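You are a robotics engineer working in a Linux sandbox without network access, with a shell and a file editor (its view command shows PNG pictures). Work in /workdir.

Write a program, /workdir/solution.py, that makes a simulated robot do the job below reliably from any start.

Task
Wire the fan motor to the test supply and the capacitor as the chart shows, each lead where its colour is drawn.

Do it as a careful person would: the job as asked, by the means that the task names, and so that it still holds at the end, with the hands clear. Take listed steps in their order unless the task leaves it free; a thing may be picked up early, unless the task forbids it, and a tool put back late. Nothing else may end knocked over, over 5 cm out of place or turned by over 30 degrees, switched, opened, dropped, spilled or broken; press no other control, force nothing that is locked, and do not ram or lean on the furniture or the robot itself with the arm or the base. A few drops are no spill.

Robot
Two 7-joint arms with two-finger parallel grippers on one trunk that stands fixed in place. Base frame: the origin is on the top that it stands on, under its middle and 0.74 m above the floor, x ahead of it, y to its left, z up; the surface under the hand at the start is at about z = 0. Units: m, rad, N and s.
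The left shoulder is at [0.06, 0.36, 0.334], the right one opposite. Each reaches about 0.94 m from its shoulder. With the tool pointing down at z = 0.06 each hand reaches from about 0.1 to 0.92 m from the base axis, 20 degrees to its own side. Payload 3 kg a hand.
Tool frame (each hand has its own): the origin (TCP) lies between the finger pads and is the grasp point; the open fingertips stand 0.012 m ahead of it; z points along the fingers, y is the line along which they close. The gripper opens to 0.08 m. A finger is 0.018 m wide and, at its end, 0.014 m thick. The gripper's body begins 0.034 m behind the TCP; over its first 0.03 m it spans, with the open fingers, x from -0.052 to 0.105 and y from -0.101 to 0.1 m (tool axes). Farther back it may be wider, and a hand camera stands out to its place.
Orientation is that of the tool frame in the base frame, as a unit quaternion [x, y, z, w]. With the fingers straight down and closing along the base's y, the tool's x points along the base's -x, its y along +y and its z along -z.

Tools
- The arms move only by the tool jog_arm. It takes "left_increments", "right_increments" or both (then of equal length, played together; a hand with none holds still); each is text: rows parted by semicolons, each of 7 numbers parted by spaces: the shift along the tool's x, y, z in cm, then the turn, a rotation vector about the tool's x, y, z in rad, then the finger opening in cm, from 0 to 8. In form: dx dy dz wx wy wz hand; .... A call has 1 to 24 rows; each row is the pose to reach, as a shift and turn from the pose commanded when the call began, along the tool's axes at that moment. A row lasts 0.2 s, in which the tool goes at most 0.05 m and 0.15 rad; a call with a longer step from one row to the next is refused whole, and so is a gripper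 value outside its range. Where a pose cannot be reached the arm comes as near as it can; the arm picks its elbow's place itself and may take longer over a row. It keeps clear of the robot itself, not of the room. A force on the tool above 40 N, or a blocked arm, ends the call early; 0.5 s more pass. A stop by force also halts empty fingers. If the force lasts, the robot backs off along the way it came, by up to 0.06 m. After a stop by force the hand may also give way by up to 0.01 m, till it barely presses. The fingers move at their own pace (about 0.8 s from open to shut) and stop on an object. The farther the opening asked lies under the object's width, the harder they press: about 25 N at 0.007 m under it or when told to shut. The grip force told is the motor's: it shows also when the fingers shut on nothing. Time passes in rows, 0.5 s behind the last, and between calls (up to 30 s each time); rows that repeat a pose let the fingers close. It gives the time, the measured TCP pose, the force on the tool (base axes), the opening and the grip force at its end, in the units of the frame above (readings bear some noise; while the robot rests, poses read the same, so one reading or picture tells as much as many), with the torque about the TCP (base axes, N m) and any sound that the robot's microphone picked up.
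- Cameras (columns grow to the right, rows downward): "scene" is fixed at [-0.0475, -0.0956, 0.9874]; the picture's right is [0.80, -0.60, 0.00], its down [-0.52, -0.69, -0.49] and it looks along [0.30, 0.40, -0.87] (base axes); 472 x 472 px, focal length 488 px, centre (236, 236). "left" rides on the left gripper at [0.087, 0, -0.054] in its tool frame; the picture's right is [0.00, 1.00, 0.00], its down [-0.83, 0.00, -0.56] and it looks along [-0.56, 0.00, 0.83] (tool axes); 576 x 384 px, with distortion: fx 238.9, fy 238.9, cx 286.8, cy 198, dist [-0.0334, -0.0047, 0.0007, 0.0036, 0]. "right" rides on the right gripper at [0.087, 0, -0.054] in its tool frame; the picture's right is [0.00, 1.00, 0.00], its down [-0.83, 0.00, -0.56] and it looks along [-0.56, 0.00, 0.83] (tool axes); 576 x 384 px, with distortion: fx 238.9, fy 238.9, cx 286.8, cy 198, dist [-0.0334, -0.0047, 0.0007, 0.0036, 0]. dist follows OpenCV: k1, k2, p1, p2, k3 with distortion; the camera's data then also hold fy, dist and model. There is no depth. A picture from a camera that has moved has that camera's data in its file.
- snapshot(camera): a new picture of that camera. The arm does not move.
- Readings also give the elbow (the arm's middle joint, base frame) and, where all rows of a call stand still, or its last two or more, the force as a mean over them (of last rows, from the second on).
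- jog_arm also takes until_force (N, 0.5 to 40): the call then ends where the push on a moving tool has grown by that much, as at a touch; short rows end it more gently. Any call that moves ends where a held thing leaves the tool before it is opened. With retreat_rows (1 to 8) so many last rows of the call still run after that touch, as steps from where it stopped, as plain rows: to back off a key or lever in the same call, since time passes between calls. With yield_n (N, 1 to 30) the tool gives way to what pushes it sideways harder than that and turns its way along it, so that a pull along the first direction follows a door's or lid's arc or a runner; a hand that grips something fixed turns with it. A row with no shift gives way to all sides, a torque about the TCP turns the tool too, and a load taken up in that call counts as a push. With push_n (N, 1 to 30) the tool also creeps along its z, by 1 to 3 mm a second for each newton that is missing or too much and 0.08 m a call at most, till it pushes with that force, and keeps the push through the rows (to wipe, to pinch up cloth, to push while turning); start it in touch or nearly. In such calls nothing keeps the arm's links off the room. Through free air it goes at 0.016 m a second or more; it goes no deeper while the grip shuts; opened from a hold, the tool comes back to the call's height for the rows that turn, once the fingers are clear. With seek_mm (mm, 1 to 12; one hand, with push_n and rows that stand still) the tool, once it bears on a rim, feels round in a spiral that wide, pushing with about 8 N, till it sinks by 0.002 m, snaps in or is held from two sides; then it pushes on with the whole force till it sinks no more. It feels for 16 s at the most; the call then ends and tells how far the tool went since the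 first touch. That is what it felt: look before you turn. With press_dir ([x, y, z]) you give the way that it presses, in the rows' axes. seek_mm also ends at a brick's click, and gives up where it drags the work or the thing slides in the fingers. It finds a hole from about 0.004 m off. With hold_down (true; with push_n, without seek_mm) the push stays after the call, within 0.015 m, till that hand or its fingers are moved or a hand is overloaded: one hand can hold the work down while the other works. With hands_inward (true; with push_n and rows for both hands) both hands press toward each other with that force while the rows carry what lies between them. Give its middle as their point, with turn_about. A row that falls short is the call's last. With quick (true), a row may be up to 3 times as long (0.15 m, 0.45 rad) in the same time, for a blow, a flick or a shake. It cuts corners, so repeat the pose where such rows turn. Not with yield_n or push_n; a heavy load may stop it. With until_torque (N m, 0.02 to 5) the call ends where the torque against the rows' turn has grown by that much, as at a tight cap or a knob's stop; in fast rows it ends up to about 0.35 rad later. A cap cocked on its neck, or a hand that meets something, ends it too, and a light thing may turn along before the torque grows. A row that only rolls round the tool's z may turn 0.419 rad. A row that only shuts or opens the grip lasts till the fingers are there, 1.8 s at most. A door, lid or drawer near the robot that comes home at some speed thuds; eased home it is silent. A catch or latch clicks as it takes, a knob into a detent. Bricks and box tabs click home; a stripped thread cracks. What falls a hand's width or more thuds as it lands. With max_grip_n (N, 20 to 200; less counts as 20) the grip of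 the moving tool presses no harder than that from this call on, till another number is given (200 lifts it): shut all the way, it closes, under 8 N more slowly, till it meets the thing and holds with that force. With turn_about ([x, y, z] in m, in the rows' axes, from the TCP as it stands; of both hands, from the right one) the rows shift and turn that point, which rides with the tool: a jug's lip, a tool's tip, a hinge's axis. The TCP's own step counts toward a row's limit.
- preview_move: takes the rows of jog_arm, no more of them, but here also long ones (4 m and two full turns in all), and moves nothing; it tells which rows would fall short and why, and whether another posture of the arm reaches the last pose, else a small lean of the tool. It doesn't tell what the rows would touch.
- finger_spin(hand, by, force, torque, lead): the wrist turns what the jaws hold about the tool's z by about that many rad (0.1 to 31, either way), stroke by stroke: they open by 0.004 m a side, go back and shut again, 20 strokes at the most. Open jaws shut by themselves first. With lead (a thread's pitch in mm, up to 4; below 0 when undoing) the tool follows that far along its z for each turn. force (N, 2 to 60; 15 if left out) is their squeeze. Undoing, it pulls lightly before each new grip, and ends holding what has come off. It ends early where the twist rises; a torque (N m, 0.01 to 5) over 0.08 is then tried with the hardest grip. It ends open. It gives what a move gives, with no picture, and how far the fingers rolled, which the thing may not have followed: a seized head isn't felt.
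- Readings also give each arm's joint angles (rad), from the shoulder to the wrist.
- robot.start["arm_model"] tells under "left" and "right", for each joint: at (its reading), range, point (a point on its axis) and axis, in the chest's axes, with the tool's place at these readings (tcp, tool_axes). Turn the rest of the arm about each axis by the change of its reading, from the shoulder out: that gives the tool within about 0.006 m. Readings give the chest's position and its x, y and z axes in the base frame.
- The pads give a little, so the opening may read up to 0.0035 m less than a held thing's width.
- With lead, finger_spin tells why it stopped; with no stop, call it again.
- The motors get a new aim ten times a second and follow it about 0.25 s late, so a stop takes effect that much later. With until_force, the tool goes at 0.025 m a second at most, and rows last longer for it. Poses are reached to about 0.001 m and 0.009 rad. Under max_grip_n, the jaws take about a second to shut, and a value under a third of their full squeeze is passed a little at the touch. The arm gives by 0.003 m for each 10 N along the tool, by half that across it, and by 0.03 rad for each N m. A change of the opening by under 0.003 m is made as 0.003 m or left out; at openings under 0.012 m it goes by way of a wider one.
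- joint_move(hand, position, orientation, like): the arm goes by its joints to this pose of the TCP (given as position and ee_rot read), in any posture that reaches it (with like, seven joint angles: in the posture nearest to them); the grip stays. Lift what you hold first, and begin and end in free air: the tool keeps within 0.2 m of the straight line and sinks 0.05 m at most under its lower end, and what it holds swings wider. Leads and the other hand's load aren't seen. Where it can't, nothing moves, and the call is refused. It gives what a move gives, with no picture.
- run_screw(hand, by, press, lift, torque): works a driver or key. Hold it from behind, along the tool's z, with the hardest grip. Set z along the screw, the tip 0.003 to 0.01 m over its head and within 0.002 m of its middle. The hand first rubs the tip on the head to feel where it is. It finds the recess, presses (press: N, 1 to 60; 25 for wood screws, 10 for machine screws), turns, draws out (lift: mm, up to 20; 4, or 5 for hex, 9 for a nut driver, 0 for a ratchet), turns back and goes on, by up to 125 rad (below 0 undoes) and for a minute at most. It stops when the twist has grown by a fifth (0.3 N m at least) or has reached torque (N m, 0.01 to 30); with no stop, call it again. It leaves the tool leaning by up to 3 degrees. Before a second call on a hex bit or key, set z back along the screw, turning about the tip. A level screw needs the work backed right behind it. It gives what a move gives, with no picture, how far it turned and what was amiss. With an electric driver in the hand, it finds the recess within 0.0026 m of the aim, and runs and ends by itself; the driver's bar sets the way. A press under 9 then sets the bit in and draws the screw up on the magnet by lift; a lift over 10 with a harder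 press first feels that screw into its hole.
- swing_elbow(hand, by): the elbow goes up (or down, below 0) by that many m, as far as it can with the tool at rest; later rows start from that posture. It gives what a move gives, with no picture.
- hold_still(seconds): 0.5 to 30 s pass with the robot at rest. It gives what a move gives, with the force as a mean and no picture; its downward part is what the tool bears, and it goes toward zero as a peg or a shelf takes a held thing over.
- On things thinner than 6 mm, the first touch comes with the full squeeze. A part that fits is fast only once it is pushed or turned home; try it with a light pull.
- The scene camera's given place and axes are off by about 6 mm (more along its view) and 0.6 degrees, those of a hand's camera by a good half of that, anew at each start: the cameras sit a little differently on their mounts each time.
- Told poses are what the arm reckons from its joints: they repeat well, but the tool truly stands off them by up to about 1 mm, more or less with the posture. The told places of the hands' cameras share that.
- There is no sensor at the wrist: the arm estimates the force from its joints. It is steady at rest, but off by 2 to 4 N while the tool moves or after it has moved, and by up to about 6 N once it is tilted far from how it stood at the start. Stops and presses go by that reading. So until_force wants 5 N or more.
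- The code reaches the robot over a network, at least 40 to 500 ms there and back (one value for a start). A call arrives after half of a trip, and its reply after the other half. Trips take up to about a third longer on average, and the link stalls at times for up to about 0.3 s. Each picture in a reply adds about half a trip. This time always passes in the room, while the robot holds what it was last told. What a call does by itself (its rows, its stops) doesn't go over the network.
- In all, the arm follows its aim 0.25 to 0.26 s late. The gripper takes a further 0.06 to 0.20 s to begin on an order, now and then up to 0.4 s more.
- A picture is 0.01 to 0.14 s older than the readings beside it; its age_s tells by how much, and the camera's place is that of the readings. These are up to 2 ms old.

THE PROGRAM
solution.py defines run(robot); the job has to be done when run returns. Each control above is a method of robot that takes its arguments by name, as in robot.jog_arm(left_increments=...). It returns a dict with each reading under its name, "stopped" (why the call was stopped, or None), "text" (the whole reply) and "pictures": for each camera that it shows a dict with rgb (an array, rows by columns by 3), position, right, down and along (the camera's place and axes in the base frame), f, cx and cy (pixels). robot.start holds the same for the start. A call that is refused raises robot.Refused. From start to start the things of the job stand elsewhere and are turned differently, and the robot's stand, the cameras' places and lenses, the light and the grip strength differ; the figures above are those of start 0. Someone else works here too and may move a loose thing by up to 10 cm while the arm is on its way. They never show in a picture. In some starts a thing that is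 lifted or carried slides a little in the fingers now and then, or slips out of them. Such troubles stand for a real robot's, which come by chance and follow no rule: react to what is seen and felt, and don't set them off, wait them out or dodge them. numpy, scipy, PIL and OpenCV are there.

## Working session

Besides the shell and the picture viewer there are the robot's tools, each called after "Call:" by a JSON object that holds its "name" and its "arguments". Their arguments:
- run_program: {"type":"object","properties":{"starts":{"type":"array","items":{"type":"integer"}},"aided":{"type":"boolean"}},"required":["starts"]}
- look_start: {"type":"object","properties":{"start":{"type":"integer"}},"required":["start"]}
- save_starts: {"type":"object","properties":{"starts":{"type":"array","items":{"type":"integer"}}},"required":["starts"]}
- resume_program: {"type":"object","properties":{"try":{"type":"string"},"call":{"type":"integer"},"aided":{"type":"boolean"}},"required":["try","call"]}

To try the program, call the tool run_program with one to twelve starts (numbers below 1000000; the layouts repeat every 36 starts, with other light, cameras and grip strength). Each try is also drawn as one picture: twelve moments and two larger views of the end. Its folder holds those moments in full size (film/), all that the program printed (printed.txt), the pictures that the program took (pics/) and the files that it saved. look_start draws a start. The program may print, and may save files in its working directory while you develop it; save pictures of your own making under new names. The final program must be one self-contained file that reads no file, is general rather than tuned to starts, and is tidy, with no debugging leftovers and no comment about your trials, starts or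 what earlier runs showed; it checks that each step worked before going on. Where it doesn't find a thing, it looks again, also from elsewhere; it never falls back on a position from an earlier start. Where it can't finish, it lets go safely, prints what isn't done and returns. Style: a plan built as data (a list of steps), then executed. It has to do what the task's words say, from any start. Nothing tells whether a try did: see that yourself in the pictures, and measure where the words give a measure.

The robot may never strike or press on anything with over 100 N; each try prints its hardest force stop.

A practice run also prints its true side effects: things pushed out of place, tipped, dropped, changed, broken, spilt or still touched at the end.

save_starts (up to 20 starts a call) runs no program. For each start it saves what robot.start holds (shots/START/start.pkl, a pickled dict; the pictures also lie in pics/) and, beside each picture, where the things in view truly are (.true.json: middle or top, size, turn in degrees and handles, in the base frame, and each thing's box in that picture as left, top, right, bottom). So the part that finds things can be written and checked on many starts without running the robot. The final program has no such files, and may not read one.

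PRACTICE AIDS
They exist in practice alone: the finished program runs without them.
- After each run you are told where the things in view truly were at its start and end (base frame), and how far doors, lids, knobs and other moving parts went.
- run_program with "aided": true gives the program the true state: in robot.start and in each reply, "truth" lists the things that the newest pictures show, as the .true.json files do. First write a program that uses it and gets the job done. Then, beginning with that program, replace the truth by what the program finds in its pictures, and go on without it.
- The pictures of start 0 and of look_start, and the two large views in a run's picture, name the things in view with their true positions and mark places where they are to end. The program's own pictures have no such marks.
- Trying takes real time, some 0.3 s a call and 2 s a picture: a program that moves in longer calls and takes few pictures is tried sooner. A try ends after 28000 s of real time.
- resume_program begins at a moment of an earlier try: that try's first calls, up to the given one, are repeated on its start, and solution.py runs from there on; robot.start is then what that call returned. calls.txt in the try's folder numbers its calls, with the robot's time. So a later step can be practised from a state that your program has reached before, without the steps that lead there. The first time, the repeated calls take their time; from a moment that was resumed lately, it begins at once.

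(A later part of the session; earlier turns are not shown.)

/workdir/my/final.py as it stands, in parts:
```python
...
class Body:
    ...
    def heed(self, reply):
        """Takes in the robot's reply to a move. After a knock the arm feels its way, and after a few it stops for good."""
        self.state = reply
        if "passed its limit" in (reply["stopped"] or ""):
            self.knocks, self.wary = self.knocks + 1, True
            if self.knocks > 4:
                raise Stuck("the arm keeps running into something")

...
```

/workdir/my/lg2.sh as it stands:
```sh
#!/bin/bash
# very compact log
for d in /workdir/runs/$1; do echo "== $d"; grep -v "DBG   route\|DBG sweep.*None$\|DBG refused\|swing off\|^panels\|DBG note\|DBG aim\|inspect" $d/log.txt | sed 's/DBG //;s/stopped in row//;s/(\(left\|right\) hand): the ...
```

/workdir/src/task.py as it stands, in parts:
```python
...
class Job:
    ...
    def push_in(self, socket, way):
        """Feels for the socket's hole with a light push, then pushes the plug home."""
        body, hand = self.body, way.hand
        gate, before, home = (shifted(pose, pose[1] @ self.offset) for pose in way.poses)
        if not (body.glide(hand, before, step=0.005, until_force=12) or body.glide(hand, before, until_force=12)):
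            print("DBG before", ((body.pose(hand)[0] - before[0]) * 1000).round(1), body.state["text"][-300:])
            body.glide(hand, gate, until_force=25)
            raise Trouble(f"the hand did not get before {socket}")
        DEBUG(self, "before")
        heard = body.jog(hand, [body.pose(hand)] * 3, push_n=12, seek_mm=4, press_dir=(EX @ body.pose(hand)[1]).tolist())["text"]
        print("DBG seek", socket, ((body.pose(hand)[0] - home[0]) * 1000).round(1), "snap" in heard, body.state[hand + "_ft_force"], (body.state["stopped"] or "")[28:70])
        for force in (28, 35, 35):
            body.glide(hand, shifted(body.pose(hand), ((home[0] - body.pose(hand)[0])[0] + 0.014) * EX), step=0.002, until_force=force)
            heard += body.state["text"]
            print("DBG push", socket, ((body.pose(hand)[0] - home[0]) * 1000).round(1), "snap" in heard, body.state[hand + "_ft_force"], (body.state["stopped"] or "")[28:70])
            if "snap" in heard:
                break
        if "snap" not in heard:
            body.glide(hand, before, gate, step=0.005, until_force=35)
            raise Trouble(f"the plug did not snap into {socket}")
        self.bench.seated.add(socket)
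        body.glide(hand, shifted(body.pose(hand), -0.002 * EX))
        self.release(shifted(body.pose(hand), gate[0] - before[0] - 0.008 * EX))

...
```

```bash
cd /workdir; sed -i 's/print("DBG before", ((body.pose(hand)\[0\] - before\[0\]) \* 1000).round(1), body.state\["text"\]\[-300:\])/print("DBG before", ((body.pose(hand)[0] - before[0]) * 1000).round(1), body.state[hand + "_ft_force"], (body.state["stopped"] or "")[28:70])/' src/task.py; for n in 1 13 16 0; do bash my/lg2.sh "040_start$n" 90 | sed 's/ False \[[^]]*\]/ F/g;s/ True \[[^]]*\]/ T/g;s/ sank//g;s/ w 0.012 / /g;s/passed its limit//g;s/(the readi[^|]*//g'; done
```

```text
== /workdir/runs/040_start1

GO yellow(0.124,0.254,125) r0/20 -> (0.170,0.185,90) cost 9.8 t 65 snap 8 | grip [-2.4 -0.2 0.4] w 0.012
GO yellow(0.171,0.182,84) l1/35 S cost 11.7 t 138 snap 11 | grip [ 1.6 -0.6 0.9] | before [ 3.3 0.3 -2.3] tilt 98 |seek LINK [-6.3 1.5 3.3] F |push LINK [-1.9 1.9 3.8] T
GO yellow(0.143,0.137,-98) r1/20 skew S cost 9.4 t 278 snap 13 |down [ 11.7 -0.5 -28.7] [-1.7, 0.9, 0.8] None
the fingers did not get down to the yellow lead
GO yellow(0.143,0.140,-97) r0/25 skew S cost 12.4 t 316 snap 15 | grip [-5.8 -0.6 0.2] | before [-6. 0.2 -0.6] |seek FEED [ 8.1 -0.1 0.8] T |push FEED [ 8.2 -0.2 0.8] T 
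GO blue(0.337,0.108,118) r1/0 skew S cost 11.2 t 391 snap 17 | grip [ 7.8 0.2 -0. ] |before [-3.3 0.6 0.1] t_grasp_force: 44.0 |right_joint angles: [0.737, 1.401, 1.028, 1.196, -1.293, 0.805, -1.281] |right_elbow: [0.2479, -0.0931, 0.345] |right joints allow a turn about the tool's z of: [0.349, -0.873] |chest position: [0.0, 0.0, 0.3341] |chest axes: [[1.0, 0.0, 0.0], [0.0, 1.0, 0.0001], [0.0, -0.0001, 1.0]]
the hand did not get before START
GO blue(0.345,0.115,89) r1/0 S cost 13.5 t 544 snap 20 | grip [ 5.5 -0.3 0.4] tilt 86 | before [6.4 0.1 1. ] |seek START [-10.5 0. -0.7] F |push START [-5.5 0.2 -0.7] T
GO blue(0.143,0.098,-95) r1/6 S cost 4.6 t 650 snap 22 | grip [ 3.2 -0. 0.7] | before [3.4 0.5 0.4] |seek OUT [-2.3 -0.4 0.4] T |push OUT [-2.2 -0.5 0.4] T
GO red(0.189,0.682,-51) l0/20 -> (0.489,0.785,-60) cost 1.0 t 710 snap 24 | grip [-1.8 -0.4 -0.4] w 0.012
GO black(0.106,0.822,-157) l0/-40 -> (0.070,0.885,-150) cost 2.0 t 782 snap 28 | grip [-1.8 1. 2. ] tilt 98
GO black(0.069,0.885,-155) l1/20 S cost 3.6 t 806 snap 30 | grip [1.5 0.9 0.5] tilt 92 | before [ 3.1 -0.6 0.3] tilt 93 |seek COMMON [-6.4 0.2 -0.3] F |push COMMON [-2. 0.2 0.1] T
GO black(0.143,0.872,84) l1/35 S cost 1.1 t 897 snap 33 | grip [ 2.3 -1.2 0.4] | before [ 3.8 -0.8 -0.2] |seek NEUTRAL [-7. -0.6 1. ] F |push NEUTRAL [-1.8 -0.5 0.7] T
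GO red(0.488,0.786,-68) l0/18 S cost 4.7 t 943 snap 36 | grip [-10.4 -0.2 4.6] tilt 102 | before [-11.2 -0.6 5.4] tilt 102 |seek MAIN [-5.5 0.7 -0.8] F  |push MAIN [-5.5 0.3 -0.7] F |push MAIN [-5.4 1. -0.7] F |push MAIN [-5.4 0.8 -0.6] F
the plug did not snap into MAIN
GO red(0.483,0.799,-65) l1/20 S cost 5.3 t 1108 snap 39 | grip [2.3 0.4 0.5] | before [ 2. -0.4 -1.3] |seek MAIN [-1.6 0.5 1.8] T |push MAIN [-1.5 0.4 1.9] T
GO red(0.155,0.830,83) l1/20 S cost 1.9 t 1203 snap 41 | grip [ 3.5 -0.8 0.9] | before [ 4.1 -0. 0.3] |seek LIVE [-6. 0. 0.8] F |push LIVE [-3. 0. 0.6] T
end 1275.1 ['COMMON', 'FEED', 'LINK', 'LIVE', 'MAIN', 'NEUTRAL', 'OUT', 'START'] |All four leads are plugged in as the chart shows.
== /workdir/runs/040_start13

GO yellow(0.165,0.254,126) l1/15 cable16 -> (0.195,0.185,90) cost 9.8 t 59 snap 8 | grip [ 2.3 50.4 0.7] w 0.0019
GO yellow(0.204,0.186,85) l1/35 S cost 11.1 t 105 snap 11 | grip [ 1.3 0.2 -0.4] w 0.0119 | before [ 1. -0.2 -0.6] w 0.0119 |seek LINK [-1.8 -0.1 0.6] T |push LINK [-1.9 -0.1 0.6] T
GO yellow(0.144,0.146,-97) r1/0 -> (0.195,0.160,-40) cost 4.7 t 249 snap 13 | grip [4.6 0.1 0.4] w 0.0119
GO yellow(0.183,0.150,-87) l0/-40 -> (0.145,0.160,-40) cost 3.7 t 296 snap 15 | grip [-1.4 -0.2 1.2]
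GO yellow(0.133,0.154,-94) l0/-40 -> (0.170,0.135,-70) cost 2.4 t 344 snap 17 | grip [-1.1 0.1 1.2]
GO yellow(0.166,0.136,-84) l0/5 skew S cost 9.8 t 378 snap 19 | grip [ 2.2 -0.2 0.1] | before [ 2.7 0.3 -0.1] w 0.0119 |seek FEED [-7.3 -0.2 0.7] F |push FEED [-2.9 -0.5 0.7] T
GO blue(0.349,0.095,95) r1/0 S cost 9.5 t 460 snap 21 | grip [2. 0.2 1. ] w 0.0119 | before [ 3. -0.2 0.8] w 0.0119 |seek START [-8.7 -0.9 0.1] F |push START [-3.3 -1.2 0.3] T
GO blue(0.137,0.100,-92) r1/6 S cost 4.8 t 564 snap 23 | grip [3.7 0.5 1.1] | before [ 4.1 -0.1 0.7] w 0.0119 |seek OUT [-5.9 -0. 0.5] F |push OUT [-3.1 0.4 0.5] T
GO black(0.161,0.692,-66) l1/20 S cost 2.9 t 643 snap 28 | grip [ 4.2 -0.5 0.5] w 0.0119 | before [ 3.6 0. -0. ] w 0.0119 |seek COMMON [-9.5 -0.3 0.5] F |push COMMON [-4.4 -0.1 0.8] T
GO black(0.164,0.832,68) l1/35 S cost 1.3 t 732 snap 31 | grip [ 1.5 -0.7 -0.3] | before [ 2.1 -0.3 -0.4] w 0.0119 |seek NEUTRAL [-8.5 -0.4 0.8] F |push NEUTRAL [-6.7 -0.7 1. ] F |push NEUTRAL [-5.9 -0.6 0.8] F |KNOCK 9  at 45 N |push NEUTRAL [-2.8 -0.7 0.7] T
GO red(0.404,0.664,-109) l0/15 cable6 -> (0.445,0.760,-90) cost 3.9 t 792 snap 33 | grip [ 3.2 0.9 -0.3] w 0.0027
GO red(0.390,0.764,-138) l0/10 S cost 4.1 t 818 snap 36 | grip [ 0.3 0.3 -0.1] | before [-0.7 -0.2 -0.5] w 0.0119 |seek MAIN [-5.9 -0.7 0.9] F |push MAIN [-0.8 -0.7 0.8] T
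GO red(0.175,0.779,73) l0/31 S cost 2.8 t 904 snap 38 | grip [-1.6 0.4 0.2] w 0.0119 | before [-1.3 -1. -1. ] w 0.0119 |seek LIVE [-3.7 -0.3 0.9] F |push LIVE [-3.6 -0.4 0.9] F |push LIVE [-3.4 -0.4 0.9] F |push LIVE [-3. -0.5 0.9] F
the plug did not snap into LIVE
GO red(0.171,0.766,66) l1/35 S cost 1.7 t 962 snap 40 | grip [ 0.8 -0.3 0.4] | before [ 1.4 -0.9 -0.2] |seek LIVE [-6.2 -1. 0.6] F |push LIVE [-2.4 -1. 0.4] T
end 1027.0 ['COMMON', 'FEED', 'LINK', 'LIVE', 'MAIN', 'NEUTRAL', 'OUT', 'START'] |All four leads are plugged in as the chart shows.
== /workdir/runs/040_start16

GO blue(0.200,0.172,118) l1/40 skew -> (0.481,0.115,60) cost 5.6 t 68 snap 7 | grip [ 9.3 0. -0.1]
GO yellow(0.108,0.224,118) l1/20 skew S cost 15.2 t 146 snap 10 |down [ 8. 0. -22.5] [0.1, 0.4, 1.1] None
the fingers did not get down to the yellow lead
GO yellow(0.107,0.225,118) r0/20 -> (0.195,0.135,120) cost 7.2 t 195 snap 12 | grip [-1.3 0.4 0.7]
GO yellow(0.212,0.149,70) l1/20 S cost 10.2 t 287 snap 15 | grip [ 2. 0.1 -0.1] | before [ 1.7 -0. -0.2] |seek LINK [-5.9 -0.7 0.4] F |push LINK [-1.3 -0.8 0.7] T
GO yellow(0.115,0.137,-105) r0/25 skew S cost 15.2 t 437 snap 17 | grip [ 0.9 -0.5 -0. ] | before [-0. -0.1 -0.1] |seek FEED [-4.5 -0.7 0.6] F |push FEED [-0.1 -1.1 0.7] T 
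GO blue(0.480,0.129,93) r1/0 S cost 10.3 t 527 snap 19 | grip [5.2 0.4 1.2] tilt 81 | before [5.1 0.2 1.7] tilt 82 |seek START [-17.4 -1.3 3.2] F |push START [-17.1 -1.1 3.1] F |push START [ 1.9 -0.6 1.6] F  |push START [ 2.4 -0.5 1.4] T  |KNOCK stopped  at 56 N 
the right arm was stopped: stopped  at 56 N 
GO blue(0.144,0.099,-95) r1/6 S cost 4.6 t 706 snap 21 | grip [ 4. -0. 0.5] | before [ 2.7 -0.7 -0.3] |seek OUT [-7.9 -1.2 0.7] F |push OUT [-2.2 -1.4 0. ] T
GO red(0.200,0.705,-62) l0/20 -> (0.491,0.786,-60) cost 1.0 t 772 snap 23 | grip [ 1. -0.1 -0.2]
GO black(0.095,0.647,-75) l1/20 S cost 3.2 t 844 snap 26 | grip [ 2.3 -0.2 0.7] | before [ 1.9 0.2 -0.1] |seek COMMON [-4. -0.4 0.5] T |push COMMON [-2.4 -0.6 0.3] T
GO black(0.168,0.818,73) l1/35 S cost 1.5 t 954 snap 30 | grip [ 1.8 -0.2 0.2] | before [ 2.2 -0.1 -0.2] |seek NEUTRAL [-4.4 -0.7 0.7] F |push NEUTRAL [-2.5 -0.8 1. ] T
GO red(0.491,0.786,-66) l0/18 S cost 4.7 t 1009 snap 32 | grip [-1.1 0.2 1.1] tilt 81 | before [-1.6 -0.6 1.8] tilt 81 |seek MAIN [-10.5 -0.2 2.3] F |push MAIN [-10.4 -0.2 2.1] F |push MAIN [ 7.3 -0.5 2.5] F  |push MAIN [ 7.4 -0.5 2.5] F 
the plug did not snap into MAIN
GO red(0.499,0.805,-70) l1/20 S cost 5.1 t 1183 snap 35 | grip [2.3 0.2 3.5] tilt 102 | before [ 2.4 -0.5 3.8] tilt 102 |seek MAIN [-20.8 -1. 0.3] F  |push MAIN [-2.1 -2. -0.7] F |push MAIN [ 6.2 -2.3 -1.6] F  |KNOCK 4  at 48 N |push MAIN [ 6.4 -2.7 -1.6] F
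the plug did not snap into MAIN
GO red(0.507,0.823,-38) l0/5 S cost 7.0 t 1373 snap 38 | grip [-3.3 0.5 2. ] tilt 98 | before [-3.3 0. 2. ] tilt 98 |seek MAIN [-8.7 0.3 -5.4] F |push MAIN [-8.1 0.3 -5.5] F |push MAIN [-7.4 -0. -5.6] F |push MAIN [-7.1 -0.1 -5.5] F
the plug did not snap into MAIN
GO red(0.504,0.827,-36) l0/10 S cost 10.1 t 1552 snap 41 | grip [-1.8 -0.2 1.7] tilt 88 | before [-2.6 -0.2 1. ] tilt 88 |seek MAIN [-2. -0.8 -0.8] F |push MAIN [ 2.8 -1. -1.1] T
GO red(0.155,0.845,89) l1/20 S cost 2.4 t 1672 snap 43 | grip [2.4 0.4 0.5] | before [ 27.2 -156.9 -0.7] |seek LIVE [-8.3 -1.1 0. ] F |push LIVE [-3.3 -1.2 0.3] T
end 1748.8 ['COMMON', 'FEED', 'LINK', 'LIVE', 'MAIN', 'NEUTRAL', 'OUT', 'START'] |All four leads are plugged in as the chart shows.
== /workdir/runs/040_start0

GO blue(0.212,0.253,128) l1/15 cable12 -> (0.480,0.115,60) cost 8.7 t 64 snap 7 | grip [2.6 5.2 1.7] w 0.0027
GO yellow(0.170,0.087,67) l1/20 S cost 10.5 t 138 snap 10 | grip [ 2.5 -0.5 0.3] | before [2.8 0.1 0.5] tilt 92 |seek LINK [-1.4 -0.9 0.4] T |push LINK [-1.3 -0.9 0.2] T
GO yellow(0.147,0.139,-96) r1/20 skew S cost 9.4 t 257 snap 12 | grip [ 5.7 -0.4 -0.1] | before [ 4.9 -0.8 0.3] tilt 92 |seek FEED [-8.2 0.2 1.5] F |push FEED [-4.3 -0.1 0.7] T
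GO blue(0.337,0.079,179) l0/20 -> (0.295,0.085,120) cost 0.6 t 332 snap 14 | grip [-8.3 -0.1 0.5] tilt 89
GO blue(0.301,0.077,117) r1/0 S cost 9.3 t 396 snap 18 | grip [ 3.5 -0. 1.3] tilt 86 | before [ 3.2 -0.1 1.3] tilt 86 |seek START [-8.8 -0.5 -0.8] F |push START [-3.6 -0.2 -1.6] T 
GO blue(0.181,0.141,-116) r1/12 S cost 4.8 t 511 snap 20 | grip [ 3.5 -0.3 0.5] | before [ 3.5 -0.3 0. ] |seek OUT [-6.7 0.7 -0. ] F |push OUT [-3.7 0.4 -0. ] T
GO black(0.086,0.669,-68) l1/20 S cost 3.0 t 578 snap 22 | grip [1.9 0.2 0.1] | before [ 1.6 0. -0.8] |seek COMMON [-1.9 -0.2 0.8] T |push COMMON [-1.3 -0.3 0.5] T
GO black(0.167,0.815,73) l1/35 S cost 1.8 t 676 snap 25 | grip [1.7 0.3 0.2] | before [ 1.7 0.3 -0.5] |seek NEUTRAL [-3.2 -0.3 0.7] F |push NEUTRAL [-1.2 -0.3 0.6] T
GO red(0.259,0.746,-82) l0/10 S cost 4.3 t 730 snap 27 | grip [-0.7 -0.6 0.7] | before [ 1. -0.4 -2.1] tilt 102 |seek MAIN [-10.7 -0.4 0.1] F |push MAIN [-9.1 -0.6 1.2] F |push MAIN [3.9 0. 2.2] T 
GO red(0.159,0.759,71) l1/35 S cost 1.9 t 825 snap 29 | grip [2.3 0.3 0.1] | before [ 2.2 -0. -0.2] |seek LIVE [-5.6 -0.4 1.4] F |push LIVE [-5.5 -0.5 1.1] F |push LIVE [-4.2 -0.4 1.6] F |push LIVE [ 4.4 -0.3 1.7] T 
end 904.5 ['COMMON', 'FEED', 'LINK', 'LIVE', 'MAIN', 'NEUTRAL', 'OUT', 'START'] |All four leads are plugged in as the chart shows.
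```

```bash
cd /workdir; ls; ls my src; wc -l src/*.py
```

```text
bak
my
pics
runs
shots
solution.py
src
start0
my:
a.txt
b.txt
build.py
chk.py
debug.py
det.py
det2.py
dev.py
e_head.py
e_look.py
e_watch.py
exp.py
exp2.py
exp3.py
fake.py
feas.py
feas2.py
final.py
kin.py
lg.sh
lg2.sh
m.py
meas.py
mm.py
mont.py
off.py
oracle.pkl
p265.pkl
p280.pkl
p295.pkl
p3.pkl
p4.pkl
pa.pkl
pb.pkl
pp.py
r1.py
r10.py
r11.pkl
r11.py
r12.py
r13.py
r14.py
r15.py
r16.py
r17.py
r18.py
r2.py
r3.py
r4.py
r5.py
r6.py
r7.py
r8.py
r9.py
rod.py
scene0.png
scene1.png
scene2.png
scene3.png
sn.py
sol_dev.py
survey.py
t.py
t1.py
t10.py
t11.py
t12.py
t13.py
t14.py
t15.py
t16.py
t17.py
t18.py
t19.py
t2.py
t20.py
t21.py
t22.py
t23.py
t3.py
t30.py
t31.py
t32.py
t33.py
t34.py
t35.py
t36.py
t37.py
t38.py
t4.py
t5.py
t6.py
t7.py
t8.py
t9.py
top.py
top2.py
tr.py
tri.py
tuck.npy
tuck.pkl
tuck2.pkl
tuck265.pkl
tuck280.pkl
tuck295.pkl
tuck3.pkl
tuck4.pkl
why.py
z.png
z1.png
zoom.py
zz.py

src:
bench.py
core.py
leads.py
motion.py
panels.py
plan.py
task.py
vision.py
  246 src/bench.py
  239 src/core.py
  144 src/leads.py
  321 src/motion.py
  116 src/panels.py
  274 src/plan.py
  231 src/task.py
  106 src/vision.py
 1677 total
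```

```bash
cd /workdir; cat src/core.py src/motion.py
```

```text
from collections import namedtuple
from contextlib import contextmanager, suppress
from itertools import islice, product

import cv2
import numpy as np
from scipy import ndimage
from scipy.linalg import block_diag
from scipy.optimize import least_squares
from scipy.sparse.csgraph import dijkstra
from scipy.spatial.transform import Rotation

PI = np.pi
EX, EY, EZ = np.eye(3)
DOWN = np.diag([-1.0, 1.0, -1.0])
HANDS = ("left", "right")


class Trouble(Exception):
    """A step did not work out."""


class Stuck(Exception):
    """It is not safe to go on."""


# ---------------------------------------------------------------- geometry

def turn(axis, angle):
    """Rotation matrices about base axis 0, 1 or 2."""
    angle = np.asarray(angle, float)
    i, j = (axis + 1) % 3, (axis + 2) % 3
    out = np.zeros(angle.shape + (3, 3))
    out[..., axis, axis] = 1
    out[..., i, i] = out[..., j, j] = np.cos(angle)
    out[..., j, i] = np.sin(angle)
    out[..., i, j] = -np.sin(angle)
    return out


def unit(v):
    return v / np.linalg.norm(v, axis=-1, keepdims=True)


def norm(v):
    return np.linalg.norm(v, axis=-1)


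def heading(angle):
    return np.array([np.cos(angle), np.sin(angle), 0.0])


def wrap(angle):
    return (angle + PI) % (2 * PI) - PI


def tool_axes(yaw, pitch=0.0, roll=0.0):
    """The tool's axes with the camera looking along yaw; pitch leans the fingers that way."""
    return turn(2, yaw) @ turn(0, roll) @ turn(1, -pitch) @ DOWN


def angle_between(a, b):
    return np.arccos(np.clip((np.einsum("...ij,...ij", a, b) - 1) / 2, -1, 1))


def grid(*spans):
    return np.stack(np.meshgrid(*spans, indexing="ij"), -1).reshape(-1, len(spans))


def between(first, second, share):
    """The pose that lies a share of the way from one (position, axes) to another."""
    spin = Rotation.from_matrix(first[1].T @ second[1]).as_rotvec()
    return first[0] + (second[0] - first[0]) * share, first[1] @ Rotation.from_rotvec(spin * share).as_matrix()


def shifted(pose, shift):
    return pose[0] + shift, pose[1]


def withdrawn(pose, distance):
    return shifted(pose, -distance * pose[1][:, 2])


class Box:
    """An obstacle given by two corners in its own frame; with round_about, the cylinder about that axis within them."""

    def __init__(self, low, high, origin=(0, 0, 0), axes=np.eye(3), round_about=None):
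        low, high = np.array(low, float), np.array(high, float)
        self.axes, self.round_about = axes, round_about
        self.middle = np.asarray(origin) + axes @ (low + high) / 2
        self.half = (high - low) / 2

    def distance(self, points):
        local = np.abs((points - self.middle) @ self.axes)
        d = local - self.half
        if self.round_about is not None:
            k = self.round_about
            d = np.stack([d[..., k], np.hypot(local[..., k - 1], local[..., k - 2]) - self.half[k - 1]], -1)
        out = np.maximum(d, 0)
        return np.sqrt(np.einsum("...i,...i", out, out)) + np.minimum(d.max(-1), 0)

    def hides(self, eye, points):
        rays = (points - eye) @ self.axes + 1e-9
        hits = (np.array([-self.half, self.half])[:, None] - (eye - self.middle) @ self.axes) / rays
        return np.maximum(hits.min(0).max(1), 0) < np.minimum(hits.max(0).min(1), 1)


# ---------------------------------------------------------------- the arms

# Link lengths (a, d, alpha) of the right arm; the left one is its mirror image.
LINKS = [(0, 0, 0), (0, 0, -PI / 2), (0, 0.316, PI / 2), (0.0825, 0, PI / 2),
         (-0.0825, 0.384, -PI / 2), (0, 0, PI / 2), (0.088, 0, PI / 2)]
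SIGNS = np.array([1, 1, 1, -1, 1, -1, 1.0])
OFFSETS = np.array([0, 0, 0, 0, 0, PI, PI / 4])
WRIST_TO_TCP = 0.207
FLANGE = turn(2, 3 * PI / 4)

# Balls (link, x, y, z, radius) that fill the arm; link 0 is the foot, link 8 the tool, its fingers last.
BALLS = np.array(
    [(0, 0, 0, z, 0.083) for z in (-0.304, -0.269, -0.234, -0.209)]
    + [(0, -0.09, 0.035, -0.3, 0.065), (0, -0.09, -0.035, -0.3, 0.065), (0, -0.06, 0, -0.264, 0.065),
       (1, 0, 0, -0.17, 0.06), (1, 0, 0, -0.12, 0.06), (1, 0, -0.04, -0.06, 0.055),
       (1, 0, -0.03, 0, 0.06), (1, 0, -0.075, 0, 0.056),
       (2, 0, 0, 0.03, 0.06), (2, 0, 0, 0.075, 0.056), (2, 0, -0.06, 0.04, 0.055),
       (2, 0, -0.12, 0, 0.06), (2, 0, -0.17, 0, 0.06),
       (3, 0, 0, -0.1, 0.06), (3, 0, 0, -0.06, 0.055), (3, 0.04, 0.03, -0.03, 0.05),
       (3, 0.08, 0.06, 0, 0.055), (3, 0.08, 0.02, 0, 0.055),
       (4, 0, 0, 0.02, 0.055), (4, 0, 0, 0.06, 0.055), (4, -0.04, 0.04, 0.03, 0.05),
       (4, -0.08, 0.06, 0, 0.055), (4, -0.08, 0.095, 0, 0.06),
       (5, 0, 0, -0.22, 0.06), (5, 0, 0.05, -0.18, 0.045), (5, 0, 0.08, -0.14, 0.033),
       (5, 0, 0.085, -0.11, 0.033), (5, 0, 0.09, -0.08, 0.033), (5, 0, 0.095, -0.05, 0.033),
       (5, 0, 0.03, 0, 0.05), (5, 0, 0.082, 0, 0.05),
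       (6, 0, 0, 0, 0.048), (6, 0.04, 0, 0, 0.045), (6, 0.088, 0.048, 0, 0.045),
       (6, 0.088, 0.02, 0, 0.047), (6, 0.088, -0.015, 0, 0.047),
       (7, 0, 0, 0.07, 0.047), (7, 0.035, 0.035, 0.08, 0.028), (7, 0.05, 0.05, 0.083, 0.022)]
    + [(8, 0, y, -0.056, 0.021) for y in (-0.078, -0.05, 0.05, 0.078)]
    + [(8, x, y, -0.04, 0.005) for x in (-0.014, 0.014) for y in (-0.05, -0.025, 0, 0.025, 0.05)]
    + [(8, x, y, -0.04, 0.005) for x in (-0.006, 0.006) for y in (-0.092, 0.092)]
    + [(8, x, y, -0.06, 0.009) for x in (-0.011, 0.011) for y in (-0.091, 0.091)]
    + [(8, 0, y, -0.082, 0.026) for y in (-0.075, -0.04, 0.04, 0.075)]
    + [(8, 0, 0, -0.078, 0.031), (8, 0.055, 0, -0.076, 0.01), (8, 0.092, 0, -0.062, 0.013)]
    + [(8, x, y, z, 0.004) for x, z in ((0.095, -0.053), (0.083, -0.061)) for y in (-0.009, 0.009)]
    + [(8, x, y, z, 0.003) for x, z in ((-0.033, -0.047), (-0.049, -0.047), (-0.049, -0.072)) for y in (-0.015, 0.015)]
    + [(8, 0, s * y, z, r) for y, z, r in ((0.007, 0.003, 0.009), (0.012, -0.012, 0.01), (0.014, -0.026, 0.011))
       for s in (-1, 1)])
BALL_LINK = BALLS[:, 0].astype(int)
RADII = BALLS[:, 4]
FINGER = np.arange(len(BALLS)) >= len(BALLS) - 6
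TOOL = BALL_LINK == 8
INNER, OUTER = (BALL_LINK > 0) & (BALL_LINK < 5 + (BALLS[:, 3] < -0.06)), BALL_LINK >= 5
# For the balls of one arm that can meet, the distance at which they touch.
TOUCH = np.array([[ra + rb if a <= 2 or b - a >= 3 else -1 for b, rb in zip(BALL_LINK[OUTER], RADII[OUTER])]
                  for a, ra in zip(BALL_LINK[INNER], RADII[INNER])])


def ball_places(opening):
    local = BALLS[:, 1:4].copy()
    local[FINGER, 1] += np.sign(local[FINGER, 1]) * opening / 2
    return local


def gaps(a, b):
    """Distances between two sets of points, for many postures at once."""
    square = (a * a).sum(-1)[..., None] + (b * b).sum(-1)[..., None, :] - 2 * a @ np.swapaxes(b, -1, -2)
    return np.sqrt(np.maximum(square, 0))


class Arm:
    """Kinematics of one arm."""

    def __init__(self, hand, start):
        model = start["arm_model"][hand]
        self.mirror = np.array([1, -1 if hand == "left" else 1, 1.0])
        self.shoulder = np.array(start["chest position"]) + model["point"][1]
        self.range = np.array(model["range"])

    def frames(self, q):
        q = np.atleast_2d(q) * SIGNS + OFFSETS
        axes, points = [np.broadcast_to(np.eye(3), (len(q), 3, 3))], [np.zeros((len(q), 3))]
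        for i, (a, d, alpha) in enumerate(LINKS):
            r = axes[-1] @ turn(0, alpha)
            points.append(points[-1] + r[:, :, 0] * a + r[:, :, 2] * d)
            axes.append(r @ turn(2, q[:, i]))
        points.append(points[-1] + axes[-1][:, :, 2] * WRIST_TO_TCP)
        axes.append(axes[-1] @ FLANGE * self.mirror)
        return self.shoulder + np.stack(points, 1) * self.mirror, np.stack(axes, 1) * self.mirror[:, None]

    def pose(self, q):
        points, axes = self.frames(q)
        return (points[0, -1], axes[0, -1]) if np.ndim(q) == 1 else (points[:, -1], axes[:, -1])

    def balls(self, q, opening):
        points, axes = self.frames(q)
        return points[:, BALL_LINK] + (axes[:, BALL_LINK] @ ball_places(opening)[:, :, None])[..., 0]

    def slack(self, q):
        """How far the joints are from their stops."""
        return np.minimum(q - self.range[:, 0], self.range[:, 1] - q).min(-1)

    def postures(self, position, axes, count=90):
        """The joint angles that reach a pose, sampled along the last joint."""
        axes = self.mirror[:, None] * axes * self.mirror
        t7 = np.linspace(self.range[6, 0] + 0.05, self.range[6, 1] - 0.05, count) + OFFSETS[6]
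        r6 = axes @ FLANGE.T @ turn(2, -t7) @ turn(0, -PI / 2)
        home = axes[:, 2] * WRIST_TO_TCP + LINKS[6][0] * r6[:, :, 0] - (position - self.shoulder) * self.mirror
        upper, lower, crank = LINKS[2][1], LINKS[4][1], LINKS[3][0]
        l1, l2 = np.hypot(upper, crank), np.hypot(lower, crank)
        u = np.einsum("nji,nj->ni", r6, home)
        with np.errstate(invalid="ignore"):
            t4 = (np.arccos((l1 ** 2 + l2 ** 2 - norm(home) ** 2) / (2 * l1 * l2))
                  + np.arctan2(upper, crank) + np.arctan2(lower, crank) - 2 * PI)
            side = np.sign(crank - crank * np.cos(t4) - upper * np.sin(t4))
            rise = np.arcsin((crank * np.sin(t4) - upper * np.cos(t4) - lower) / np.hypot(u[:, 0], u[:, 1]))
        found = []
        for t6 in (rise, PI - rise):
            t6 = (t6 - np.arctan2(u[:, 1], u[:, 0]) + 1.2) % (2 * PI) - 1.2
            r56 = turn(0, PI / 2) @ turn(2, t6)
            v = np.einsum("nij,nj->ni", r56, u)
            t5 = np.arctan2(-v[:, 1] * side, v[:, 0] * side)
            r3 = r6 @ np.swapaxes(turn(0, PI / 2) @ turn(2, t4) @ turn(0, -PI / 2) @ turn(2, t5) @ r56, 1, 2)
            for s in (1, -1):
                found.append(np.stack([np.arctan2(s * r3[:, 1, 2], s * r3[:, 0, 2]),
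                                       s * np.arccos(np.clip(r3[:, 2, 2], -1, 1)),
                                       np.arctan2(s * r3[:, 2, 1], -s * r3[:, 2, 0]), t4, t5, t6, t7], 1))
        q = (np.vstack(found) - OFFSETS) * SIGNS
        return q[self.slack(q) > 0]

    def follow(self, q, position, axes):
        """Moves postures by the shortest way to a pose near by; tells which of them get there."""
        for step in range(5):
            points, frames = self.frames(q)
            miss = np.c_[position - points[:, -1],
                         0.2 * Rotation.from_matrix(axes @ np.swapaxes(frames[:, -1], 1, 2)).as_rotvec()]
            hinges = frames[:, 1:8, :, 2] * SIGNS[:, None] * self.mirror[1]
            jacobian = np.concatenate([np.cross(hinges, points[:, -1:] - points[:, 1:8]), 0.2 * hinges], -1)
            if step < 4:
                square = np.swapaxes(jacobian, 1, 2) @ jacobian + 1e-5 * np.eye(6)
                q = q + np.clip((jacobian @ np.linalg.solve(square, miss[..., None]))[..., 0], -0.2, 0.2)
        return q, norm(miss) < 0.001


# ---------------------------------------------------------------- moving

POLE = Box((-0.022, -0.022, 0), (0.022, 0.022, 1.0), round_about=2)
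POLE_BASE = [Box((-0.057, -0.057, 0), (0.057, 0.057, 0.085), round_about=2), Box((-0.13, -0.034, 0.075), (0.086, 0.034, 0.115))]
KEEP_OFF = 0.021  # the gap that the controller keeps between parts of the robot
PARKED = {"left": np.array([0, -0.3, -1.0, 1.9, 0, 1.5, 0]), "right": np.array([0.0, -0.45, 0, 1.9, 0, 1.5, 0])}
CABLE_LAYER = 0.055  # empty hands travel above the cables
BARRED, TOUCHING = 100.0, 3.5
PART = 8


def other(hand):
    return HANDS[hand == "left"]


class Body:
    """The robot: its readings, its room to move, and its motions. One arm works while the other is parked."""

    def __init__(self, robot):
        self.robot = robot
        self.state = robot.start
        self.arms = {hand: Arm(hand, robot.start) for hand in HANDS}
        self.opening = {hand: self.width(hand) for hand in HANDS}
        self.resting = {hand: self.arms[hand].balls(self.joints(hand), 0.08)[0] for hand in HANDS}
        self.furniture, self.clutter = [], []
        self.random = np.random.default_rng(1)
        self.knocks, self.wary = 0, False

    def heed(self, reply):
        """Takes in the robot's reply to a move. After a knock the arm feels its way, and after a few it stops for good."""
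        self.state = reply
        if "passed its limit" in (reply["stopped"] or ""):
            print("DBG KNOCK", reply["stopped"][:90], reply["left_position"], reply["right_position"])
            self.knocks, self.wary = self.knocks + 1, True
            if self.knocks > 4:
                raise Stuck("the arm keeps running into something")

    def joints(self, hand):
        return np.array(self.state[hand + "_joint angles"])

    def pose(self, hand):
        return np.array(self.state[hand + "_position"]), Rotation.from_quat(self.state[hand + "_ee_rot"]).as_matrix()

    def width(self, hand):
        return self.state[hand + "_gripper_width"]

    def room(self, points, floor=0.0):
        """How far points are from the bench and what stands on it."""
        return np.min([points[..., 2] - floor] + [box.distance(points) for box in POLE_BASE + self.furniture + self.clutter], 0)

    def tool_clearance(self, poses, opening):
        """For each pose of a hand: the gap to the robot's feet and pole beyond what must be kept, and to the room."""
        points = np.array([position + ball_places(opening)[TOOL] @ axes.T for position, axes in poses])
        feet = np.vstack([balls[BALL_LINK == 0] for balls in self.resting.values()])
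        own = np.minimum((gaps(points, feet) - np.tile(RADII[BALL_LINK == 0], 2)).min(2), POLE.distance(points))
        return (own - RADII[TOOL]).min(1) - KEEP_OFF, (self.room(points, -0.02 * FINGER[TOOL]) - RADII[TOOL]).min(1)

    def clearance(self, hand, q, opening, floor=0.0):
        """The same two gaps for postures of an arm, ball by ball."""
        balls = self.arms[hand].balls(q, opening)
        bulky, foot, moving, far = RADII > 0.011, BALL_LINK == 0, BALL_LINK > 1, BALL_LINK > 3
        still, sizes = np.vstack([self.resting[other(hand)][bulky], balls[0, foot]]), np.r_[RADII[bulky], RADII[foot]]
        own, room = np.ones((2,) + balls.shape[:2])
        own[:, moving] = POLE.distance(balls[:, moving]) - RADII[moving]
        own[:, far] = np.minimum(own[:, far], (gaps(balls[:, far], still) - sizes).min(2) - RADII[far])
        own[:, OUTER] = np.minimum(own[:, OUTER], (gaps(balls[:, INNER], balls[:, OUTER]) - TOUCH).min(1))
        room[:, moving] = self.room(balls[:, moving], floor) - RADII[moving]
        return own - KEEP_OFF, room

    def strain(self, hand, q):
        """A cost for how near the arm's links come to stops and obstacles."""
        own, room = (gap[:, ~TOOL].min(1) for gap in self.clearance(hand, q, 0.02))
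        slack = self.arms[hand].slack(q)
        cost = 4 * np.exp(-own.clip(0) / 0.015) + 2 * np.exp(-room.clip(0) / 0.015) + 3 * np.exp(-slack.clip(0) / 0.1)
        return cost + BARRED * ((own < 0) | (room < 0.005) | (slack < 0.04))

    def postures(self, hand, pose, count=14):
        """Some easy and unlike postures for a pose."""
        q = self.arms[hand].postures(*pose, 64)
        if not len(q):
            return q
        cost, chosen = self.strain(hand, q), []
        for i in np.argsort(cost):
            if cost[i] < BARRED and len(chosen) < count and all(norm(q[i] - q[j]) > 0.45 for j in chosen):
                chosen.append(i)
        return q[chosen]

    def track(self, hand, q, poses):
        """The paths of postures as the tool passes through the poses, and which of them are lost on the way."""
        paths, lost = [], np.zeros(len(q), bool)
        for pose in poses:
            last = q
            q, there = self.arms[hand].follow(q, *pose)
            lost |= ~there | (np.abs(q - last).max(1) > 0.6)
            paths.append(q)
        return np.stack(paths, 1), lost

    def crowding(self, hand, paths, free, leeway):
        """How hard paths press on their bounds, from 0 to TOUCHING and beyond; the tool counts at its free poses only."""
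        arm, q = self.arms[hand], paths.reshape(-1, 7)
        counted = np.resize(free, len(q))[:, None]
        spaces = [np.where(counted | ~TOOL, gap, 1) for gap in self.clearance(hand, q, 0.013)]
        spaces += [np.where(counted, leeway(*arm.pose(q)), 1), 0.1 * (q - arm.range[:, 0]), 0.1 * (arm.range[:, 1] - q)]
        return np.logaddexp(0, TOUCHING - np.hstack(spaces) / 0.004).reshape(paths.shape[:-1] + (-1,))

    def thread(self, hand, poses):
        """A rough path of postures through poses; it passes over those that are out of reach."""
        layers = {i: self.arms[hand].postures(*pose, 72) for i, pose in enumerate(poses) if i % 2 or i in (0, len(poses) - 1)}
        paths, totals, passed = None, None, []
        for i, q in layers.items():
            if not len(q):
                continue
            costs = 2 * np.minimum(self.strain(hand, q), 15)
            if passed:
                sums = totals + 40 * gaps(q, paths[:, -1]) ** 2 / (i - passed[-1])
                paths, totals = np.concatenate([paths[sums.argmin(1)], q[:, None]], 1), sums.min(1) + costs
            else:
                paths, totals = q[:, None], costs
            passed.append(i)
        return np.array([np.interp(np.arange(len(poses)), passed, joint) for joint in paths[totals.argmin()].T]).T

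    def ease(self, hand, poses, free, leeway):
        """A path of postures that keeps off its bounds, and strictly to the poses that are not free; and its cost."""
        arm, path = self.arms[hand], self.thread(hand, poses)
        places, frames = (np.array(part) for part in zip(*poses))
        weights = np.repeat(np.where(free[:, None], [30, 3], [1500, 300]), 3, 1)
        nodes = np.eye(len(path))
        steps = np.diff(nodes, axis=0)
        smooth = np.kron(40 * steps.T @ steps, np.eye(7))
        blend = np.vstack([nodes, (nodes[1:] + nodes[:-1])[free[1:] | free[:-1]] / 2])
        spread, between_nodes = np.kron(blend, np.eye(7)), len(blend) - len(path)
        best = (np.inf, path, BARRED)
        for count in range(24):
            path[~free] = arm.follow(path[~free], places[~free], frames[~free])[0]
            paths = blend @ path + 1e-5 * np.eye(8, 7, -1)[:, None]
            position, axes = arm.pose(paths[:, :len(path)].reshape(-1, 7))
            spin = Rotation.from_matrix(axes @ np.tile(frames, (8, 1, 1)).swapaxes(1, 2)).as_rotvec()
            astray = np.c_[position - np.tile(places, (8, 1)), spin].reshape(8, -1, 6) * weights
            misses = np.concatenate([np.pad(astray, ((0, 0), (0, between_nodes), (0, 0))),
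                                     self.crowding(hand, paths, np.r_[free, [True] * between_nodes], leeway)], -1)
            total = (misses[0] ** 2).sum() + path.ravel() @ smooth @ path.ravel()
            if total < best[0]:
                gain, worst = best[0] - total, np.abs(misses[0]).max()
                best = (total, path, worst + total / 50 + BARRED * (worst > TOUCHING - 0.5 or np.abs(steps @ path).max() > 0.5))
                if gain < 0.01 * total:
                    break
            slopes = np.moveaxis(misses[1:] - misses[0], 0, 1) / 1e-5
            curve = spread.T @ block_diag(*slopes @ slopes.swapaxes(1, 2)) @ spread + smooth + (1 + count) * np.eye(path.size)
            step = np.linalg.solve(curve, spread.T @ (slopes @ misses[0, ..., None]).ravel() + smooth @ path.ravel())
            path = path - step.reshape(-1, 7) * min(1, 0.3 / np.abs(step).max())
        return best[1:]

    def find_path(self, hand, begin, goal, tries):
        """Joint-space waypoints for an empty hand between two postures, or None."""
        arm, ends = self.arms[hand], np.array([begin, goal])
        wanted = np.array([[0.016], [0.02], [0.012]])

        def margins(q):
            return np.array([gap.min(1) for gap in self.clearance(hand, q, self.width(hand), CABLE_LAYER)] + [0.1 * arm.slack(q)])

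        def free(q):
            away = np.abs(q[:, None] - ends).max(2) * 0.04 - 0.003
            return (margins(q) > np.minimum((at_ends[:, None] + away).min(2), wanted)).all(0)

        def passable(a, b):
            q = np.linspace(a, b, int(np.abs(b - a).max() / 0.04) + 2)
            points = arm.pose(q)[0]
            line = np.linspace(points[0], points[-1], len(q))
            return norm(points - line).max() < 0.12 and points[:, 2].min() > line[:, 2].min() - 0.04 and free(q).all()

        def grow(tree, target):
            """Extends a tree toward a posture, as far as the way is free."""
            nodes, parents = tree
            i = int(np.argmin(norm(np.array(nodes) - target)))
            step = (target - nodes[i]) * min(1, 0.4 / (norm(target - nodes[i]) + 1e-9))
            q = nodes[i] + np.linspace(0, 1, 8)[1:, None] * step
            count = np.cumprod(free(q)).sum()
            if count > 1:
                nodes.append(q[count - 1])
                parents.append(i)
            return count

        def branch(nodes, parents):
            chain = [len(nodes) - 1]
            while chain[-1]:
                chain.append(parents[chain[-1]])
            return [nodes[i] for i in chain]

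        at_ends = margins(ends)
        if passable(begin, goal):
            return [goal]
        trees = [([begin], [0]), ([goal], [0])]
        for tree, end in zip(trees, ends):
            for q in self.track(hand, end[None], [shifted(arm.pose(end), 0.03 * i * EZ) for i in (1, 2, 3)])[0][0]:
                grow(tree, q)
        for n in range(tries):
            first, second = trees[::1 if n % 2 else -1]
            if n % 4 < 2:
                target = begin + (goal - begin) * self.random.random() + self.random.normal(size=7) * (0.25 + n / tries)
            else:
                target = first[0][int(len(first[0]) * self.random.random() ** 0.5)] + self.random.normal(size=7) * 0.25
            if grow(first, np.clip(target, arm.range[:, 0] + 0.06, arm.range[:, 1] - 0.06)) > 1:
                while grow(second, first[0][-1]) == 7:
                    if norm(second[0][-1] - first[0][-1]) < 1e-6:
                        return self.shorten(branch(*trees[0])[::-1] + branch(*trees[1])[1:], passable)[1:]
        return None

    def shorten(self, path, passable):
        for _ in range(100):
            if len(path) < 3:
                break
            i = self.random.integers(1, len(path) - 1)
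            if passable(path[i - 1], path[i + 1]):
                del path[i]
                continue
            moved = path[i] + ((path[i - 1] + path[i + 1]) / 2 - path[i]) * self.random.random(7)
            if passable(path[i - 1], moved) and passable(moved, path[i + 1]):
                path[i] = moved
        return path

    def swing(self, hand, q):
        """Goes by the joints to a posture; tells whether the robot took the order."""
        position, axes = self.arms[hand].pose(q)
        try:
            self.heed(self.robot.joint_move(hand=hand, position=position.tolist(), like=q.tolist(),
                                            orientation=Rotation.from_matrix(axes).as_quat().tolist()))
        except self.robot.Refused as why:
            print("DBG refused", hand, q.round(2).tolist(), self.joints(hand).round(2).tolist(), np.min(self.clearance(hand, q, 0.013), 2).round(3).ravel().tolist(), why)
            return False
        if np.abs(self.joints(hand) - q).max() > 0.35: print("DBG swing off", hand, (self.joints(hand) - q).round(2))
        if self.state["stopped"]:
            raise Trouble(f"the {hand} arm was stopped: {self.state['stopped']}")
        return True

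    def travel(self, hand, goal):
        """Goes round the obstacles to a posture. A leg that the robot refuses is gone in short steps."""
        for _ in range(3):
            begin = self.joints(hand)
            path = self.find_path(hand, begin, goal, 200)
            if path is None:
                legs = [self.find_path(hand, *ends, 700) for ends in ((begin, PARKED[hand]), (PARKED[hand], goal))]
                if None in legs:
                    break
                path = legs[0] + legs[1]
            for q in path:
                begin = self.joints(hand)
                if self.wary or not self.swing(hand, q):
                    self.sweep(hand, np.linspace(begin, q, int(norm(q - begin) / 0.15) + 2)[1:], 20)
                if np.abs(self.joints(hand) - q).max() > 0.4:
                    break
            else:
                self.wary = False
                return
        print("DBG noway", hand, self.joints(hand).round(3).tolist(), goal.round(3).tolist(), self.width(hand))
        raise Trouble(f"the {hand} arm found no way")

    def sweep(self, hand, path, force):
        """Takes the tool gently along a path of postures; the arm is set right before it drifts far from them."""
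        while len(path):
            poses = [self.arms[hand].pose(q) for q in path[:PART]]
            drift = np.abs(self.track(hand, self.joints(hand)[None], poses)[0][0] - path[:PART]).max(1)
            count = max(1, np.cumprod(drift < 0.22).sum())
            there = self.glide(hand, *poses[:count], until_force=force)
            reached, path = path[count - 1], path[count:]
            print("DBG sweep", there, count, drift[count - 1].round(2), (self.joints(hand) - reached).round(2), self.pose(hand)[0].round(3), self.state["stopped"])
            if self.state["stopped"]:
                raise Trouble(f"the {hand} hand was held up on its way")
            if not there or np.abs(self.joints(hand) - reached).max() > 0.13:
                self.swing(hand, reached)

    def park(self, hand):
        if norm(self.pose(hand)[0] - self.arms[hand].pose(PARKED[hand])[0]) > 0.02:
            self.travel(hand, PARKED[hand])
        self.resting[hand] = self.arms[hand].balls(self.joints(hand), 0.08)[0]

    @contextmanager
    def alone(self, hand):
        """For planning: takes the other arm as parked."""
        idle = other(hand)
        kept, self.resting[idle] = self.resting[idle], self.arms[idle].balls(PARKED[idle], 0.08)[0]
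        yield
        self.resting[idle] = kept

    def go(self, hand, goal):
        """Takes an empty hand to a posture, with the other one out of the way."""
        self.park(other(hand))
        self.travel(hand, goal)

    def effort(self, hand, q):
        return norm((q - self.joints(hand)) * [1, 1, 1, 1, 0.7, 0.7, 0.5])

    def rows(self, hand, poses):
        here, axes = self.pose(hand)
        rows = [np.r_[(p - here) @ axes * 100, Rotation.from_matrix(axes.T @ r).as_rotvec(), self.opening[hand] * 100]
                for p, r in poses]
        return {hand + "_increments": "; ".join(" ".join(f"{value:.4f}" for value in row) for row in rows)}

    def jog(self, hand, poses, **options):
        """Plays poses, given in the base frame, as the rows of one call."""
        try:
            self.heed(self.robot.jog_arm(**self.rows(hand, poses), **options))
        except self.robot.Refused as why:
            raise Trouble(f"a move of the {hand} hand was refused: {why}") from why
        return self.state

    def glide(self, hand, *poses, step=0.02, until_force=15):
        """Moves the tool in straight lines through poses, until it is held up; tells whether it got there."""
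        rows = []
        for first, second in zip((self.pose(hand),) + poses, poses):
            count = int(max(norm(second[0] - first[0]), angle_between(second[1], first[1]) / 6) / step) + 1
            rows += [between(first, second, (i + 1) / count) for i in range(count)]
        for i in range(0, len(rows), 24):
            if self.jog(hand, rows[i:i + 24], until_force=until_force)["stopped"]:
                break
        return norm(self.pose(hand)[0] - poses[-1][0]) < 0.0025 and angle_between(self.pose(hand)[1], poses[-1][1]) < 0.04

    def grip(self, hand, opening):
        self.opening[hand] = opening
        self.jog(hand, [self.pose(hand)])
```

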